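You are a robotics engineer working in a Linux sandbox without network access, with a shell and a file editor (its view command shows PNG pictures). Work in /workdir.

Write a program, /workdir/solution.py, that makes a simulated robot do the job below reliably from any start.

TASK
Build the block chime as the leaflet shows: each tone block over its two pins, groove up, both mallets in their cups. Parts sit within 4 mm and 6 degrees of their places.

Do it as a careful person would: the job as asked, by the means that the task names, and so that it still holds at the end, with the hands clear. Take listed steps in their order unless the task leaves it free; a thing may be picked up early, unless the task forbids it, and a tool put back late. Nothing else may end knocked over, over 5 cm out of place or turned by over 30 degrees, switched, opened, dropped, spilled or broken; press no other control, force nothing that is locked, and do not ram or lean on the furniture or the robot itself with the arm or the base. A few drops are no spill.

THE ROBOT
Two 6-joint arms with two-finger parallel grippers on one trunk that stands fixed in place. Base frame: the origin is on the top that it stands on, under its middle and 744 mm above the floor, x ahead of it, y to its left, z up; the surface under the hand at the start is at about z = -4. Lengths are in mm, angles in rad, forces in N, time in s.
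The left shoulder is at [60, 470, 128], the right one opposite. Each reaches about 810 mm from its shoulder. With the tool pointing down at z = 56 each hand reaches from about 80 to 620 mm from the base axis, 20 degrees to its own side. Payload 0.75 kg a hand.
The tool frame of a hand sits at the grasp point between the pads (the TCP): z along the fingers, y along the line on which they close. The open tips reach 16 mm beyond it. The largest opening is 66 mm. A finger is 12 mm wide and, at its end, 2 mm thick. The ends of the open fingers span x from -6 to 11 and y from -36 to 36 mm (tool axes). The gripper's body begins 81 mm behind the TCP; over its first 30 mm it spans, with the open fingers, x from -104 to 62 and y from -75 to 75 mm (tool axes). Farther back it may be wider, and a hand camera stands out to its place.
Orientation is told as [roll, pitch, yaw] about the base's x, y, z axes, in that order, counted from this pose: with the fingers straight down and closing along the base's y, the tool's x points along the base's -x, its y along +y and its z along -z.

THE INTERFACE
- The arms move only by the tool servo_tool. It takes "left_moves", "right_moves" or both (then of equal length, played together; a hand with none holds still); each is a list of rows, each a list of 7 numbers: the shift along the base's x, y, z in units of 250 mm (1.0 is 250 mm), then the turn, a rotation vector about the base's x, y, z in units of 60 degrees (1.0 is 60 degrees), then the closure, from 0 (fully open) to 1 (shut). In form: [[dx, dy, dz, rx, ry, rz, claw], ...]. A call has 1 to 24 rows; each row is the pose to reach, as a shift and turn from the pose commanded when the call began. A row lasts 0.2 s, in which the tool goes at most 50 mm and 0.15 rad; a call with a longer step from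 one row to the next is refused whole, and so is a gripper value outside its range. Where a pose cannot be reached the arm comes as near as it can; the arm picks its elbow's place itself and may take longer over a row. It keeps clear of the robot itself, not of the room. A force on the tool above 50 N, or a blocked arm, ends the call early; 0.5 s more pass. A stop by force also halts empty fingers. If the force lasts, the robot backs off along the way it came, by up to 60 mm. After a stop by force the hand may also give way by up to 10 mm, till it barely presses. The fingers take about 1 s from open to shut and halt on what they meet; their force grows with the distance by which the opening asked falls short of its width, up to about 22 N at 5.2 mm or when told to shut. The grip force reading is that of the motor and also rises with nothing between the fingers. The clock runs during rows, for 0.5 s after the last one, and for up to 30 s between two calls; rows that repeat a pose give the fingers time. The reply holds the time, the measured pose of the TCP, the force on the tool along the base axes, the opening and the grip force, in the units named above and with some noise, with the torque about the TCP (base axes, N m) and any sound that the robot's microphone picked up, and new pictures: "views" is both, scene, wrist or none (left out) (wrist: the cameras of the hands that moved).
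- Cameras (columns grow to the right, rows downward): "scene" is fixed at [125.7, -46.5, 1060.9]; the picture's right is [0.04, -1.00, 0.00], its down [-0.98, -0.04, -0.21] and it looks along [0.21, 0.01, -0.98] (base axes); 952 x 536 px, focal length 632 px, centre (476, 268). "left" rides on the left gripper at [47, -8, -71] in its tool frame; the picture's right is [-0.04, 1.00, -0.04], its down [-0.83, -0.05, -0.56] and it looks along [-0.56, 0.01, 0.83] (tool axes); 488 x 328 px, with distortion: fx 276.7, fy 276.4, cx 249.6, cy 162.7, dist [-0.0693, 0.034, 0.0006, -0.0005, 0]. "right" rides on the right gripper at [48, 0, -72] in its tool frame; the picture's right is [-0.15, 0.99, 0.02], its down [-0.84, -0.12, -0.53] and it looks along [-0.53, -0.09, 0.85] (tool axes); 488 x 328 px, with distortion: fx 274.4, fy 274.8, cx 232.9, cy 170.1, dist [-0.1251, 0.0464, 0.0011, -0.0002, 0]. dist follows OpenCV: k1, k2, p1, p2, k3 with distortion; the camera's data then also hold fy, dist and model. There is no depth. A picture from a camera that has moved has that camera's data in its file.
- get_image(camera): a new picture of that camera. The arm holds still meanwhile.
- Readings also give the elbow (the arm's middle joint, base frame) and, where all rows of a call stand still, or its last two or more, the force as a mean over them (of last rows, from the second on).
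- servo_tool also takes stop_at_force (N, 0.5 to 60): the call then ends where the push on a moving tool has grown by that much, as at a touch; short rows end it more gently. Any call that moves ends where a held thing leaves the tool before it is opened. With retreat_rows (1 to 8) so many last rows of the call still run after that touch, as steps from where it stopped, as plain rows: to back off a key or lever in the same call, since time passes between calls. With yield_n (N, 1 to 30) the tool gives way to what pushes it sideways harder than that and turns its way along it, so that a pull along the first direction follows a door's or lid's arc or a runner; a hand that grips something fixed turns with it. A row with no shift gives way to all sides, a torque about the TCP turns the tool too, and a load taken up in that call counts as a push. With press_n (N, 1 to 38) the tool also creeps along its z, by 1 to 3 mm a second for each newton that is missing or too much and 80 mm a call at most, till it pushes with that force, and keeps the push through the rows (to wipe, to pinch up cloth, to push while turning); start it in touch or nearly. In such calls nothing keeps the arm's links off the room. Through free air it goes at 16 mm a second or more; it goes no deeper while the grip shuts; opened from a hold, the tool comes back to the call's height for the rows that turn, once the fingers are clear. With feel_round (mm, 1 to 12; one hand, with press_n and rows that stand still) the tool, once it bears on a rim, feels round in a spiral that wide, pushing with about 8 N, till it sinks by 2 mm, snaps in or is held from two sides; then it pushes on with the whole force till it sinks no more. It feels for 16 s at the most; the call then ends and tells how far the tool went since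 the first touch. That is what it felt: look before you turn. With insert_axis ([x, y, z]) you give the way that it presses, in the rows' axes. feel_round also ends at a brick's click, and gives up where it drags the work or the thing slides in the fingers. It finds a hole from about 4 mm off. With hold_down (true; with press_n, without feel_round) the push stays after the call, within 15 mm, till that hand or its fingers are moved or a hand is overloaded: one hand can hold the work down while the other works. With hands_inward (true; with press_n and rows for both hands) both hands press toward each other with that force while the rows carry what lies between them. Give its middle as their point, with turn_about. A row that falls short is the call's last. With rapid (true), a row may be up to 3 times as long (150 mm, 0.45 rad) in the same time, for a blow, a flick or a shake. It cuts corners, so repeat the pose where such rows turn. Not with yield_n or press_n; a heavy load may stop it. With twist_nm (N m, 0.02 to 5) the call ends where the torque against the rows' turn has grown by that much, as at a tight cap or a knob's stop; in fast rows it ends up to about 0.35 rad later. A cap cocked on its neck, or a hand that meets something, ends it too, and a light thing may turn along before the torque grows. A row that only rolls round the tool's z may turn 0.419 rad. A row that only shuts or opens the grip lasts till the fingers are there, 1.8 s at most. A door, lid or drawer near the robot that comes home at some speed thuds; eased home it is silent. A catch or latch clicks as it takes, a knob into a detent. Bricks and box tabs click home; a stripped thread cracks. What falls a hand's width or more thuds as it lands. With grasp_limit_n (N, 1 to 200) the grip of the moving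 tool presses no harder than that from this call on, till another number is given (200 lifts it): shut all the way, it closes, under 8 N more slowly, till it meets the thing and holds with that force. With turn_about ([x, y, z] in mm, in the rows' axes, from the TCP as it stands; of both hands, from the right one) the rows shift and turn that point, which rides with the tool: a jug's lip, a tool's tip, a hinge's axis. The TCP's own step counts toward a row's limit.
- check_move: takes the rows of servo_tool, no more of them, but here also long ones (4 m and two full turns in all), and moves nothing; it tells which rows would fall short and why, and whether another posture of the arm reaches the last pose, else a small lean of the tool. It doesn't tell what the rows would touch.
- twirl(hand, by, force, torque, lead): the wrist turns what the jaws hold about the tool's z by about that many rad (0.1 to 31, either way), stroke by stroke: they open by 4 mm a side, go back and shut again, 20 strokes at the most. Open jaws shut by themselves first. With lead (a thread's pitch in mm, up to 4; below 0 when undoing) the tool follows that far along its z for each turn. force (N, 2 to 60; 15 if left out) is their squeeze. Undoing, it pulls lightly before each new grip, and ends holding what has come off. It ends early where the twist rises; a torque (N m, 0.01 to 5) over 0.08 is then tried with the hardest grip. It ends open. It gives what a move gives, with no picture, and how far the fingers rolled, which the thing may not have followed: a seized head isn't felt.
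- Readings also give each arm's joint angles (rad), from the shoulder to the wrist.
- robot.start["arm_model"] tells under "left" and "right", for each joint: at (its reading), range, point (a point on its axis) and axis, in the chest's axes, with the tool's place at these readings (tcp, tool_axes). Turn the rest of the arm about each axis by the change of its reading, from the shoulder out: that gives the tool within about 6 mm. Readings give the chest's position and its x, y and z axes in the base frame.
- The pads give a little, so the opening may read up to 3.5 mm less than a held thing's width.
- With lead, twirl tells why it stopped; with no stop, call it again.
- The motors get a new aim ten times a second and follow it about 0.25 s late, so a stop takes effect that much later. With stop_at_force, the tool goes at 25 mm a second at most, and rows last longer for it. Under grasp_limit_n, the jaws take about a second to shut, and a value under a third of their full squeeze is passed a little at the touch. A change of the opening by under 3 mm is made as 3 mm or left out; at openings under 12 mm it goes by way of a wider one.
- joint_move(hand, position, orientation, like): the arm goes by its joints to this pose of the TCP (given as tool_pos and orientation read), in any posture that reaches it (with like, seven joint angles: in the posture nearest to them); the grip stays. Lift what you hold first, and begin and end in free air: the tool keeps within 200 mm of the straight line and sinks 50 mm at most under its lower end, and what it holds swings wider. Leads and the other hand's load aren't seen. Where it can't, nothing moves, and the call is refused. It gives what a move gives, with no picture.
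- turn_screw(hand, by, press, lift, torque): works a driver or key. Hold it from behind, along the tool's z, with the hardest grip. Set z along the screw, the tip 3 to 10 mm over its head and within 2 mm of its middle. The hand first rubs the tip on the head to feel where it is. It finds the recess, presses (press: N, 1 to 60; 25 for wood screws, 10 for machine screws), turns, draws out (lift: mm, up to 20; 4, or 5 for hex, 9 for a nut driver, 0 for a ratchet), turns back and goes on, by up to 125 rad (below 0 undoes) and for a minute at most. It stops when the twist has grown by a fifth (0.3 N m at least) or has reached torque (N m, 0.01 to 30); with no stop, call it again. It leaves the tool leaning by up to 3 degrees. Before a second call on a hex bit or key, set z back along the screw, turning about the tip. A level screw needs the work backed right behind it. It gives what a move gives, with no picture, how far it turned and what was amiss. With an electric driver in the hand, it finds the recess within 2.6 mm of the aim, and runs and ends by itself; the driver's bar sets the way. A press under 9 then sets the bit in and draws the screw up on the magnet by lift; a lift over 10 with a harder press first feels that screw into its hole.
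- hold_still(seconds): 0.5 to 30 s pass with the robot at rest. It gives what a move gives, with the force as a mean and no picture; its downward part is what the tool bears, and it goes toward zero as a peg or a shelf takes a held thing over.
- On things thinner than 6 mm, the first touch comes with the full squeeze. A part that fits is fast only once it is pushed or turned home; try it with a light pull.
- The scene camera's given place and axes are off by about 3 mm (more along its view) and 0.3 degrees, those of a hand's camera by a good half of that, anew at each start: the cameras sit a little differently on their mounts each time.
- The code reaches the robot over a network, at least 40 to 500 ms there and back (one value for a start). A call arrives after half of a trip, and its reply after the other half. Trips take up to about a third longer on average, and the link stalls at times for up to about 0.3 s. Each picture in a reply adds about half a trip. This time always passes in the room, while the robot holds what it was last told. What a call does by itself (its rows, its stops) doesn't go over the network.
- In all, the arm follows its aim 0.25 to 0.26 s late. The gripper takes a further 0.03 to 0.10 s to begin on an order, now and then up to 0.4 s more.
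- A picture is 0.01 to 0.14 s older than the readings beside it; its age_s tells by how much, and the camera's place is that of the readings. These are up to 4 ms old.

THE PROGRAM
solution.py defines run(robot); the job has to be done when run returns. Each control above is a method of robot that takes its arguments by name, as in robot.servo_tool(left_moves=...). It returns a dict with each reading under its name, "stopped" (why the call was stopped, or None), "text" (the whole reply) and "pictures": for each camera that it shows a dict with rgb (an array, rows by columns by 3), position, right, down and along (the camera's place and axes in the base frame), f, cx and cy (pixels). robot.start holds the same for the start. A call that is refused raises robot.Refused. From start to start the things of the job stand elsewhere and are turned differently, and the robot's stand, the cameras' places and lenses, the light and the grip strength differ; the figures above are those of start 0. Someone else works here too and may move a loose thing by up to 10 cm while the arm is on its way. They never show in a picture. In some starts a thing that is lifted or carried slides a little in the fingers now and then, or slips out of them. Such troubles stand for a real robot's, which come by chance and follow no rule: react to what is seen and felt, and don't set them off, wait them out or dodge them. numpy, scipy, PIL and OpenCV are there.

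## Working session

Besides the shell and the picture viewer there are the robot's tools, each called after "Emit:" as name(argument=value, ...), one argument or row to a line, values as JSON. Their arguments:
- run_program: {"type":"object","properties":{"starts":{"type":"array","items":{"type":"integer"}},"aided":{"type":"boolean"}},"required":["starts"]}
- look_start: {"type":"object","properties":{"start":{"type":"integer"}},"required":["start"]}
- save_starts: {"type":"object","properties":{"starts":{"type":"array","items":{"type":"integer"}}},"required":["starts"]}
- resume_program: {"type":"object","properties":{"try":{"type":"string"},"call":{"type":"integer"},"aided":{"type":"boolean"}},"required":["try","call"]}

Start 0 reads:
time_s: 0.0
left_tool_pos: [341.9, 84.7, 225.9]
left_orientation: [0.016, 0.01, -0.005]
left_wrist_force: [0.4, 0.1, 0.3]
left_moment: [-0.01, 0.01, 0.02]
left_finger_gap: 66.0
left_grasp_force: 0.0
left_joint angles: [0.939, 0.459, 0.0, 0.927, 0.0, 1.775, 0.932]
left_elbow: [169.9, 319.8, 370.9]
right_tool_pos: [319.0, -150.2, 278.6]
right_orientation: [-0.012, 0.009, 0.004]
right_wrist_force: [-0.2, -0.5, -0.5]
right_moment: [-0.02, 0.0, 0.0]
right_finger_gap: 66.0
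right_grasp_force: 0.0
right_joint angles: [0.89, 0.218, 0.0, 1.117, 0.0, 1.822, 0.887]
right_elbow: [137.0, -375.0, 408.1]
chest position: [0.1, 0.2, 127.9]
chest axes: [[1.0, -0.0001, 0.0], [0.0001, 1.0, 0.0], [0.0, 0.0, 1.0]]
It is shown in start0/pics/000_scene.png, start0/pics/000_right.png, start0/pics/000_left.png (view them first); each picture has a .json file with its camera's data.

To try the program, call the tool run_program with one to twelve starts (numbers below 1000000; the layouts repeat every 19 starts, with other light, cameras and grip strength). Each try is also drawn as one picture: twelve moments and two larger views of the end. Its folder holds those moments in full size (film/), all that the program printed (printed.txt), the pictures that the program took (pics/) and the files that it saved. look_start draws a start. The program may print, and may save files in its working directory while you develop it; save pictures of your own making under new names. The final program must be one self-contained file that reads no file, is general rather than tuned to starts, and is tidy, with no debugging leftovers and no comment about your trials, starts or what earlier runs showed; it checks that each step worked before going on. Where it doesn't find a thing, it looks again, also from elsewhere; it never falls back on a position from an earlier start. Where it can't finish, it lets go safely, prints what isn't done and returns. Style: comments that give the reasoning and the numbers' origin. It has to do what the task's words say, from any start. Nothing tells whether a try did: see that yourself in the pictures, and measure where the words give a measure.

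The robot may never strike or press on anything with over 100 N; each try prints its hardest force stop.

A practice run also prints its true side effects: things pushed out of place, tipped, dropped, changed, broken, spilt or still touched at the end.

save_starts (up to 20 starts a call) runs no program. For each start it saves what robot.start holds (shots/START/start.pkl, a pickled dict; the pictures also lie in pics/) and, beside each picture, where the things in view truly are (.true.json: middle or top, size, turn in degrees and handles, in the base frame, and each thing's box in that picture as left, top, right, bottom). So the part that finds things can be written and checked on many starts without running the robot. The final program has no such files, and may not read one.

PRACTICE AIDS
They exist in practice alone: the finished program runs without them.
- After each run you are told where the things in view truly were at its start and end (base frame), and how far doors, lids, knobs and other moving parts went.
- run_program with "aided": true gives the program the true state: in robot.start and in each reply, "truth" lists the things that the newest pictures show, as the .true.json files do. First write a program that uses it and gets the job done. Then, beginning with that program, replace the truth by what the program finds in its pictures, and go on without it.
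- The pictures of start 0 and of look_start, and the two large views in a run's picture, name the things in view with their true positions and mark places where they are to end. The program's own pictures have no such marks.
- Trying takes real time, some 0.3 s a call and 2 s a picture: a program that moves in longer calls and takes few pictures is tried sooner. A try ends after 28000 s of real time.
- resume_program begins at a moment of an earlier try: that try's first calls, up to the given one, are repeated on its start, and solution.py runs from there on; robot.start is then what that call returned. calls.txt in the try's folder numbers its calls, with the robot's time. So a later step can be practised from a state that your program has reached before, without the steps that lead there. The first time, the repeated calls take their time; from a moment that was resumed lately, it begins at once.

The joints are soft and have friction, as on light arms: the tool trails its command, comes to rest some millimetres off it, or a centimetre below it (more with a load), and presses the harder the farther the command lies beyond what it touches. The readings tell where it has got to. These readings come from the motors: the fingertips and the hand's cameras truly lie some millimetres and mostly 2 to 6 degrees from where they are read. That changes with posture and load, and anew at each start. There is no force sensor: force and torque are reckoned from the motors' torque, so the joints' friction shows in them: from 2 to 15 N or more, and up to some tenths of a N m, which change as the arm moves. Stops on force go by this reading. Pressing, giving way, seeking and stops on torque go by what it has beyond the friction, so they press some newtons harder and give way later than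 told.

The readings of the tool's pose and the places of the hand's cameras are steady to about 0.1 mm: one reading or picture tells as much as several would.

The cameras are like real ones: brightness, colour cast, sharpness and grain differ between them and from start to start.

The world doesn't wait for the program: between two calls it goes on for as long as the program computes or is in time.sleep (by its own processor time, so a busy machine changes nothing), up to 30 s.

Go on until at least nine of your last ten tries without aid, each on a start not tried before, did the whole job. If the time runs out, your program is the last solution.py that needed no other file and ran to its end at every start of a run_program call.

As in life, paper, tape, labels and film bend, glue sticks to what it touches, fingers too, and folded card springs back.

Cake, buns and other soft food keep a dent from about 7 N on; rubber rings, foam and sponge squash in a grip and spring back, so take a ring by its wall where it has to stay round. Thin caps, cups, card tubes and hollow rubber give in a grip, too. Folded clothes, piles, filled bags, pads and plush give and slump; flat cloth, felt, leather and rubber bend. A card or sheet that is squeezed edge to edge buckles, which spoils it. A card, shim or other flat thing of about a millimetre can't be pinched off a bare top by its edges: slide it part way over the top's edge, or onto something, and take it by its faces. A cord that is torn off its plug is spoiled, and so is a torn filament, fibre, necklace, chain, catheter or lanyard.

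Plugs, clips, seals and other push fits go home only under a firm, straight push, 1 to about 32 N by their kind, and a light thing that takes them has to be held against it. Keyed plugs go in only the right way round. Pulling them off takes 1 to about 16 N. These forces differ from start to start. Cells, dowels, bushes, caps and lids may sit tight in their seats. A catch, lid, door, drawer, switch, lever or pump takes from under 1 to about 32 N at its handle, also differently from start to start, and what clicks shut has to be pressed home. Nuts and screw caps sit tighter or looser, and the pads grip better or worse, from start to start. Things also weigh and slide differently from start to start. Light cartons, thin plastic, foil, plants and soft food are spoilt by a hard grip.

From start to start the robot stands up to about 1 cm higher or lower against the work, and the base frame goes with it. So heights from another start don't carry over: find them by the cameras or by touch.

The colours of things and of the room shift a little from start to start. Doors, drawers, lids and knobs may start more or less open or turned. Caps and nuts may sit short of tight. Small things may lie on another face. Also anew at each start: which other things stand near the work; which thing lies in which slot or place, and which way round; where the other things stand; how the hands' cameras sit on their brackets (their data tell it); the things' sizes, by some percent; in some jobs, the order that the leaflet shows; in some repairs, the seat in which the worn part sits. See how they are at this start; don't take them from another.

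```bash
cd /workdir; ls -laR . | head -50; cat start0/pics/*.json; nproc; python3 -c "import cv2, scipy, numpy; print(cv2.__version__, scipy.__version__, numpy.__version__)"
```

```text
.:
total 16
drwxr-xr-x  4 agent agent 4096 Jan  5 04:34 .
drwxr-xr-x 22 root  root  4096 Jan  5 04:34 ..
drwxr-xr-x  2 agent agent 4096 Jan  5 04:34 pics
drwxr-xr-x  3 agent agent 4096 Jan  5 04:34 start0

./pics:
total 8
drwxr-xr-x 2 agent agent 4096 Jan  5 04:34 .
drwxr-xr-x 4 agent agent 4096 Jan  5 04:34 ..

./start0:
total 12
drwxr-xr-x 3 agent agent 4096 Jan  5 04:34 .
drwxr-xr-x 4 agent agent 4096 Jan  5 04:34 ..
drwxr-xr-x 2 agent agent 4096 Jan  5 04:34 pics

./start0/pics:
total 1260
drwxr-xr-x 2 agent agent   4096 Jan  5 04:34 .
drwxr-xr-x 3 agent agent   4096 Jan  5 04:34 ..
-rw-r--r-- 1 agent agent    271 Jan  1  1970 000_left.json
-rw-r--r-- 1 agent agent 230919 Jan  1  1970 000_left.png
-rw-r--r-- 1 agent agent    275 Jan  1  1970 000_right.json
-rw-r--r-- 1 agent agent 239804 Jan  1  1970 000_right.png
-rw-r--r-- 1 agent agent    193 Jan  1  1970 000_scene.json
-rw-r--r-- 1 agent agent 794623 Jan  1  1970 000_scene.png
{"position": [294.4, 75.6, 295.8], "right": [0.0433, 0.9974, 0.0563], "down": [0.8343, -0.067, 0.5472], "along": [0.5496, 0.0233, -0.8351], "f": 276.7, "cx": 249.6, "cy": 162.7, "fy": 276.4, "dist": [-0.0693, 0.034, 0.0006, -0.0005, 0], "model": "radial", "age_s": 0.034}{"position": [271.2, -149.4, 352.7], "right": [0.145, 0.9889, -0.0304], "down": [0.8426, -0.1073, 0.5278], "along": [0.5187, -0.1021, -0.8488], "f": 274.4, "cx": 232.9, "cy": 170.1, "fy": 274.8, "dist": [-0.1251, 0.0464, 0.0011, -0.0002, 0], "model": "radial", "age_s": 0.02}{"position": [125.7, -46.5, 1060.9], "right": [0.0403, -0.9992, 0.0], "down": [-0.9772, -0.0394, -0.2088], "along": [0.2086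, 0.0084, -0.978], "f": 632.2, "cx": 476.0, "cy": 268.0, "age_s": 0.1}2
4.12.0 1.16.1 2.3.5
```

View /workdir/start0/pics/000_scene.png

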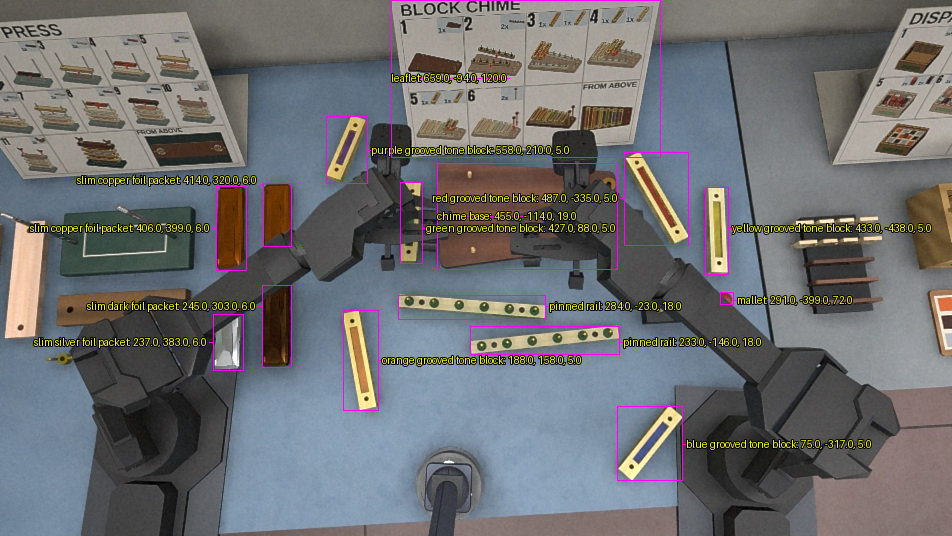

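View /workdir/start0/pics/000_right.png

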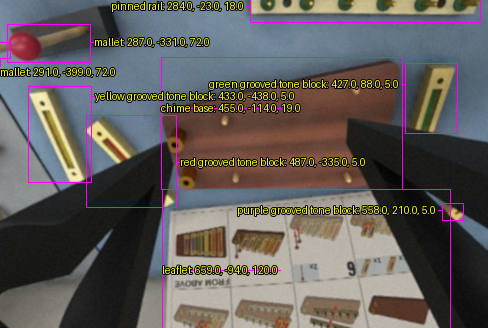

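View /workdir/start0/pics/000_left.png

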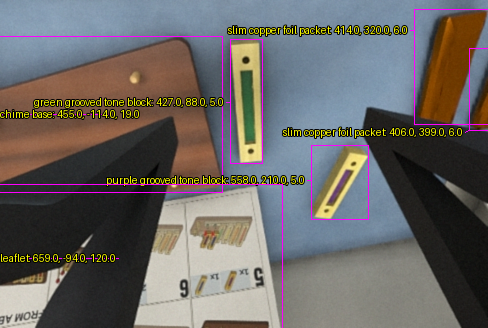

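Emit:
save_starts(
  starts=[0,1,2,3,4,5,6,7,8,9,10,11,12,13,14,15,16,17,18,19],
)

```text
shots/0: start.pkl, pics/000_scene.true.json, pics/000_right.true.json, pics/000_left.true.json
start 1: the simulator could not run this start; take another
shots/2: start.pkl, pics/000_scene.true.json, pics/000_right.true.json, pics/000_left.true.json
shots/3: start.pkl, pics/000_scene.true.json, pics/000_right.true.json, pics/000_left.true.json
shots/4: start.pkl, pics/000_scene.true.json, pics/000_right.true.json, pics/000_left.true.json
shots/5: start.pkl, pics/000_scene.true.json, pics/000_right.true.json, pics/000_left.true.json
shots/6: start.pkl, pics/000_scene.true.json, pics/000_right.true.json, pics/000_left.true.json
shots/7: start.pkl, pics/000_scene.true.json, pics/000_right.true.json, pics/000_left.true.json
shots/8: start.pkl, pics/000_scene.true.json, pics/000_right.true.json, pics/000_left.true.json
shots/9: start.pkl, pics/000_scene.true.json, pics/000_right.true.json, pics/000_left.true.json
shots/10: start.pkl, pics/000_scene.true.json, pics/000_right.true.json, pics/000_left.true.json
shots/11: start.pkl, pics/000_scene.true.json, pics/000_right.true.json, pics/000_left.true.json
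shots/12: start.pkl, pics/000_scene.true.json, pics/000_right.true.json, pics/000_left.true.json
shots/13: start.pkl, pics/000_scene.true.json, pics/000_right.true.json, pics/000_left.true.json
shots/14: start.pkl, pics/000_scene.true.json, pics/000_right.true.json, pics/000_left.true.json
shots/15: start.pkl, pics/000_scene.true.json, pics/000_right.true.json, pics/000_left.true.json
shots/16: start.pkl, pics/000_scene.true.json, pics/000_right.true.json, pics/000_left.true.json
shots/17: start.pkl, pics/000_scene.true.json, pics/000_right.true.json, pics/000_left.true.json
shots/18: start.pkl, pics/000_scene.true.json, pics/000_right.true.json, pics/000_left.true.json
shots/19: start.pkl, pics/000_scene.true.json, pics/000_right.true.json, pics/000_left.true.json
```

Emit:
look_start(
  start=1,
)

```text
start 1: the simulator could not run this start; take another
```

```bash
cd /workdir; ls -R shots/0; cat shots/0/pics/000_scene.true.json; echo; python3 -c "
import pickle
d=pickle.load(open('shots/0/start.pkl','rb'))
for k,v in d.items():
    if k=='pictures':
        for c,p in v.items(): print(c,{kk:(vv if kk!='rgb' else vv.shape) for kk,vv in p.items()})
    else: print(k,':',v)
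"
```

```text
shots/0:
pics
start.pkl

shots/0/pics:
000_left.json
000_left.png
000_left.true.json
000_right.json
000_right.png
000_right.true.json
000_scene.json
000_scene.png
000_scene.true.json
{"time_s": 0.0, "things": [{"name": "chime base", "centre": [455.0, -114.0, 19.0], "size": [311.0, 188.0, 46.0], "yaw": -85.0, "tilt": 0, "foot_top_z": [-4.0, 41.0], "box": [437, 163, 617, 269]}, {"name": "pinned rail", "centre": [233.0, -146.0, 18.0], "size": [245.0, 21.0, 45.0], "yaw": -82.0, "tilt": 0, "foot_top_z": [-4.0, 40.0], "box": [470, 326, 619, 354]}, {"name": "pinned rail", "centre": [284.0, -23.0, 18.0], "size": [245.0, 21.0, 45.0], "yaw": -92.0, "tilt": 0, "foot_top_z": [-4.0, 40.0], "box": [398, 295, 545, 319]}, {"name": "red grooved tone block", "centre": [487.0, -335.0, 5.0], "size": [171.0, 27.0, 19.0], "yaw": -151.0, "tilt": 0, "foot_top_z": [-4.0, 14.0], "box": [624, 152, 688, 245]}, {"name": "orange grooved tone block", "centre": [188.0, 158.0, 5.0], "size": [161.0, 27.0, 19.0], "yaw": -165.0, "tilt": 0, "foot_top_z": [-4.0, 14.0], "box": [343, 310, 378, 410]}, {"name": "yellow grooved tone block", "centre": [433.0, -438.0, 5.0], "size": [150.0, 27.0, 19.0], "yaw": 0.0, "tilt": 0, "foot_top_z": [-4.0, 14.0], "box": [705, 187, 728, 274]}, {"name": "green grooved tone block", "centre": [427.0, 88.0, 5.0], "size": [140.0, 27.0, 19.0], "yaw": 0.0, "tilt": 0, "foot_top_z": [-4.0, 14.0], "box": [400, 182, 422, 263]}, {"name": "blue grooved tone block", "centre": [75.0, -317.0, 5.0], "size": [130.0, 27.0, 19.0], "yaw": 141.0, "tilt": 0, "foot_top_z": [-4.0, 14.0], "box": [617, 406, 682, 480]}, {"name": "purple grooved tone block", "centre": [558.0, 210.0, 5.0], "size": [119.0, 27.0, 19.0], "yaw": -17.0, "tilt": 0, "foot_top_z": [-4.0, 14.0], "box": [326, 116, 367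, 183]}, {"name": "mallet", "centre": [287.0, -331.0, 72.0], "size": [23.0, 23.0, 142.0], "yaw": -84.0, "tilt": 1, "foot_top_z": [1.0, 143.0]}, {"name": "mallet", "centre": [291.0, -399.0, 72.0], "size": [23.0, 23.0, 142.0], "yaw": -84.0, "tilt": 1, "foot_top_z": [1.0, 143.0], "box": [720, 292, 733, 304]}, {"name": "slim dark foil packet", "centre": [245.0, 303.0, 6.0], "size": [145.0, 49.0, 20.0], "yaw": 6.0, "tilt": 0, "foot_top_z": [-4.0, 16.0], "box": [262, 285, 291, 367]}, {"name": "slim copper foil packet", "centre": [414.0, 320.0, 6.0], "size": [145.0, 49.0, 20.0], "yaw": 6.0, "tilt": 0, "foot_top_z": [-4.0, 16.0], "box": [263, 183, 291, 246]}, {"name": "leaflet", "centre": [659.0, -94.0, 120.0], "size": [394.0, 181.0, 249.0], "yaw": -84.0, "tilt": 0, "foot_top_z": [-4.0, 245.0], "box": [391, 0, 660, 157]}, {"name": "slim silver foil packet", "centre": [237.0, 383.0, 6.0], "size": [145.0, 49.0, 20.0], "yaw": 6.0, "tilt": 0, "foot_top_z": [-4.0, 16.0], "box": [213, 314, 243, 370]}, {"name": "slim copper foil packet", "centre": [406.0, 399.0, 6.0], "size": [145.0, 49.0, 20.0], "yaw": 6.0, "tilt": 0, "foot_top_z": [-4.0, 16.0], "box": [216, 186, 246, 270]}]}
stopped : None
text : time_s: 0.0
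left_tool_pos: [341.9, 84.7, 225.9]
left_orientation: [0.016, 0.01, -0.005]
left_wrist_force: [0.4, 0.1, 0.3]
left_moment: [-0.01, 0.01, 0.02]
left_finger_gap: 66.0
left_grasp_force: 0.0
left_joint angles: [0.939, 0.459, 0.0, 0.927, 0.0, 1.775, 0.932]
left_elbow: [169.9, 319.8, 370.9]
right_tool_pos: [319.0, -150.2, 278.6]
right_orientation: [-0.012, 0.009, 0.004]
right_wrist_force: [-0.2, -0.5, -0.5]
right_moment: [-0.02, 0.0, 0.0]
right_finger_gap: 66.0
right_grasp_force: 0.0
right_joint angles: [0.89, 0.218, 0.0, 1.117, 0.0, 1.822, 0.887]
right_elbow: [137.0, -375.0, 408.1]
chest position: [0.1, 0.2, 127.9]
chest axes: [[1.0, -0.0001, 0.0], [0.0001, 1.0, 0.0], [0.0, 0.0, 1.0]]
time_s : 0.0
left_tool_pos : [341.9, 84.7, 225.9]
left_orientation : [0.016, 0.01, -0.005]
left_wrist_force : [0.4, 0.1, 0.3]
left_moment : [-0.01, 0.01, 0.02]
left_finger_gap : 66.0
left_grasp_force : 0.0
left_joint angles : [0.939, 0.459, 0.0, 0.927, 0.0, 1.775, 0.932]
left_elbow : [169.9, 319.8, 370.9]
right_tool_pos : [319.0, -150.2, 278.6]
right_orientation : [-0.012, 0.009, 0.004]
right_wrist_force : [-0.2, -0.5, -0.5]
right_moment : [-0.02, 0.0, 0.0]
right_finger_gap : 66.0
right_grasp_force : 0.0
right_joint angles : [0.89, 0.218, 0.0, 1.117, 0.0, 1.822, 0.887]
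right_elbow : [137.0, -375.0, 408.1]
chest position : [0.1, 0.2, 127.9]
chest axes : [[1.0, -0.0001, 0.0], [0.0001, 1.0, 0.0], [0.0, 0.0, 1.0]]
scene {'position': array([ 125.7,  -46.5, 1060.9]), 'right': array([ 0.0403, -0.9992,  0.    ]), 'down': array([-0.9772, -0.0394, -0.2088]), 'along': array([ 0.2086,  0.0084, -0.978 ]), 'f': 632.2, 'cx': 476.0, 'cy': 268.0, 'age_s': 0.1, 'rgb': (536, 952, 3)}
right {'position': array([ 271.2, -149.4,  352.7]), 'right': array([ 0.145 ,  0.9889, -0.0304]), 'down': array([ 0.8426, -0.1073,  0.5278]), 'along': array([ 0.5187, -0.1021, -0.8488]), 'f': 274.4, 'cx': 232.9, 'cy': 170.1, 'fy': 274.8, 'dist': array([-0.1251,  0.0464,  0.0011, -0.0002,  0.    ]), 'model': 'radial', 'age_s': 0.02, 'rgb': (328, 488, 3)}
left {'position': array([294.4,  75.6, 295.8]), 'right': array([0.0433, 0.9974, 0.0563]), 'down': array([ 0.8343, -0.067 ,  0.5472]), 'along': array([ 0.5496,  0.0233, -0.8351]), 'f': 276.7, 'cx': 249.6, 'cy': 162.7, 'fy': 276.4, 'dist': array([-0.0693,  0.034 ,  0.0006, -0.0005,  0.    ]), 'model': 'radial', 'age_s': 0.034, 'rgb': (328, 488, 3)}
arm_model : {'left': {'at': [0.93899, 0.45885, 0.0, 0.92747, 0.00052, 1.7743, 0.93253], 'range': [[-3.05433, 3.05433], [-1.81514, 1.22173], [0.0, 0.0], [0.03491, 3.10669], [-3.05433, 3.05433], [-1.8326, 2.19911], [-3.05433, 3.05433]], 'point': [[60.0, 470.0, -48.0], [60.0, 470.0, 0.0], [60.0, 470.0, 0.0], [170.0, 319.7, 242.6], [286.1, 161.1, 279.3], [344.2, 81.7, 297.7], [343.0, 83.3, 193.0]], 'axis': [[0.0, 0.0, -1.0], [0.8069, 0.5906, 0.0], [0.0, 0.0, 0.0], [0.8069, 0.5906, 0.0], [-0.5806, 0.7932, -0.1835], [0.807, 0.5905, -0.0005], [0.0117, -0.015, 0.9998]], 'slides': [False, False, False, False, False, False, False], 'tcp': [341.9, 84.7, 98.0], 'tool_axes': [[-0.9999, 0.0056, 0.0109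], [0.0058, 0.9999, 0.0149], [-0.0109, 0.015, -0.9998]]}, 'right': {'at': [0.89047, 0.21729, 0.0, 1.11701, -0.00017, 1.82177, 0.8868], 'range': [[-3.05433, 3.05433], [-1.81514, 1.22173], [0.0, 0.0], [0.03491, 3.10669], [-3.05433, 3.05433], [-1.8326, 2.19911], [-3.05433, 3.05433]], 'point': [[60.0, -470.0, -48.0], [60.0, -470.0, 0.0], [60.0, -470.0, 0.0], [137.3, -374.5, 280.1], [259.6, -223.4, 327.0], [320.8, -147.8, 350.4], [319.8, -149.0, 245.6]], 'axis': [[0.0, 0.0, 1.0], [-0.7773, 0.6291, 0.0], [0.0, 0.0, 0.0], [-0.7773, 0.6291, 0.0], [0.6116, 0.7557, 0.2342], [-0.7773, 0.6291, -0.0002], [-0.0091, -0.0114, -0.9999]], 'slides': [False, False, False, False, False, False, False], 'tcp': [319.0, -150.1, 150.7], 'tool_axes': [[-1.0, -0.0027, 0.0083], [-0.0028, 0.9999, -0.0114], [-0.0083, -0.0114, -0.9999]]}}
```

```bash
cd /workdir; mkdir -p v; cat > lib0.py <<'E'
import pickle,json,numpy as np,cv2
from PIL import Image
def load(s): return pickle.load(open(f'/workdir/shots/{s}/start.pkl','rb'))
def truth(s):
    out=[]
    for c in ('scene','left','right'):
        for t in json.load(open(f'/workdir/shots/{s}/pics/000_{c}.true.json'))['things']:
            if not any(t['name']==o['name'] and t.get('centre')==o.get('centre') for o in out): out.append(t)
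    return out
S=[0]+list(range(2,20))
E
python3 -c "
from lib0 import *
d=load(0)
im=d['pictures']['scene']['rgb']
Image.fromarray(im[0:170,380:670]).resize((1450,850),Image.LANCZOS).save('v/leaf0.png')
for k in range(5):
    ims=[load(s)['pictures']['scene']['rgb'] for s in (S+[0])[k*4:k*4+4]]
    Image.fromarray(np.vstack([np.hstack(ims[:2]),np.hstack(ims[2:])])).save(f'v/m{k}.png')
"
```

```text
(no output)
```

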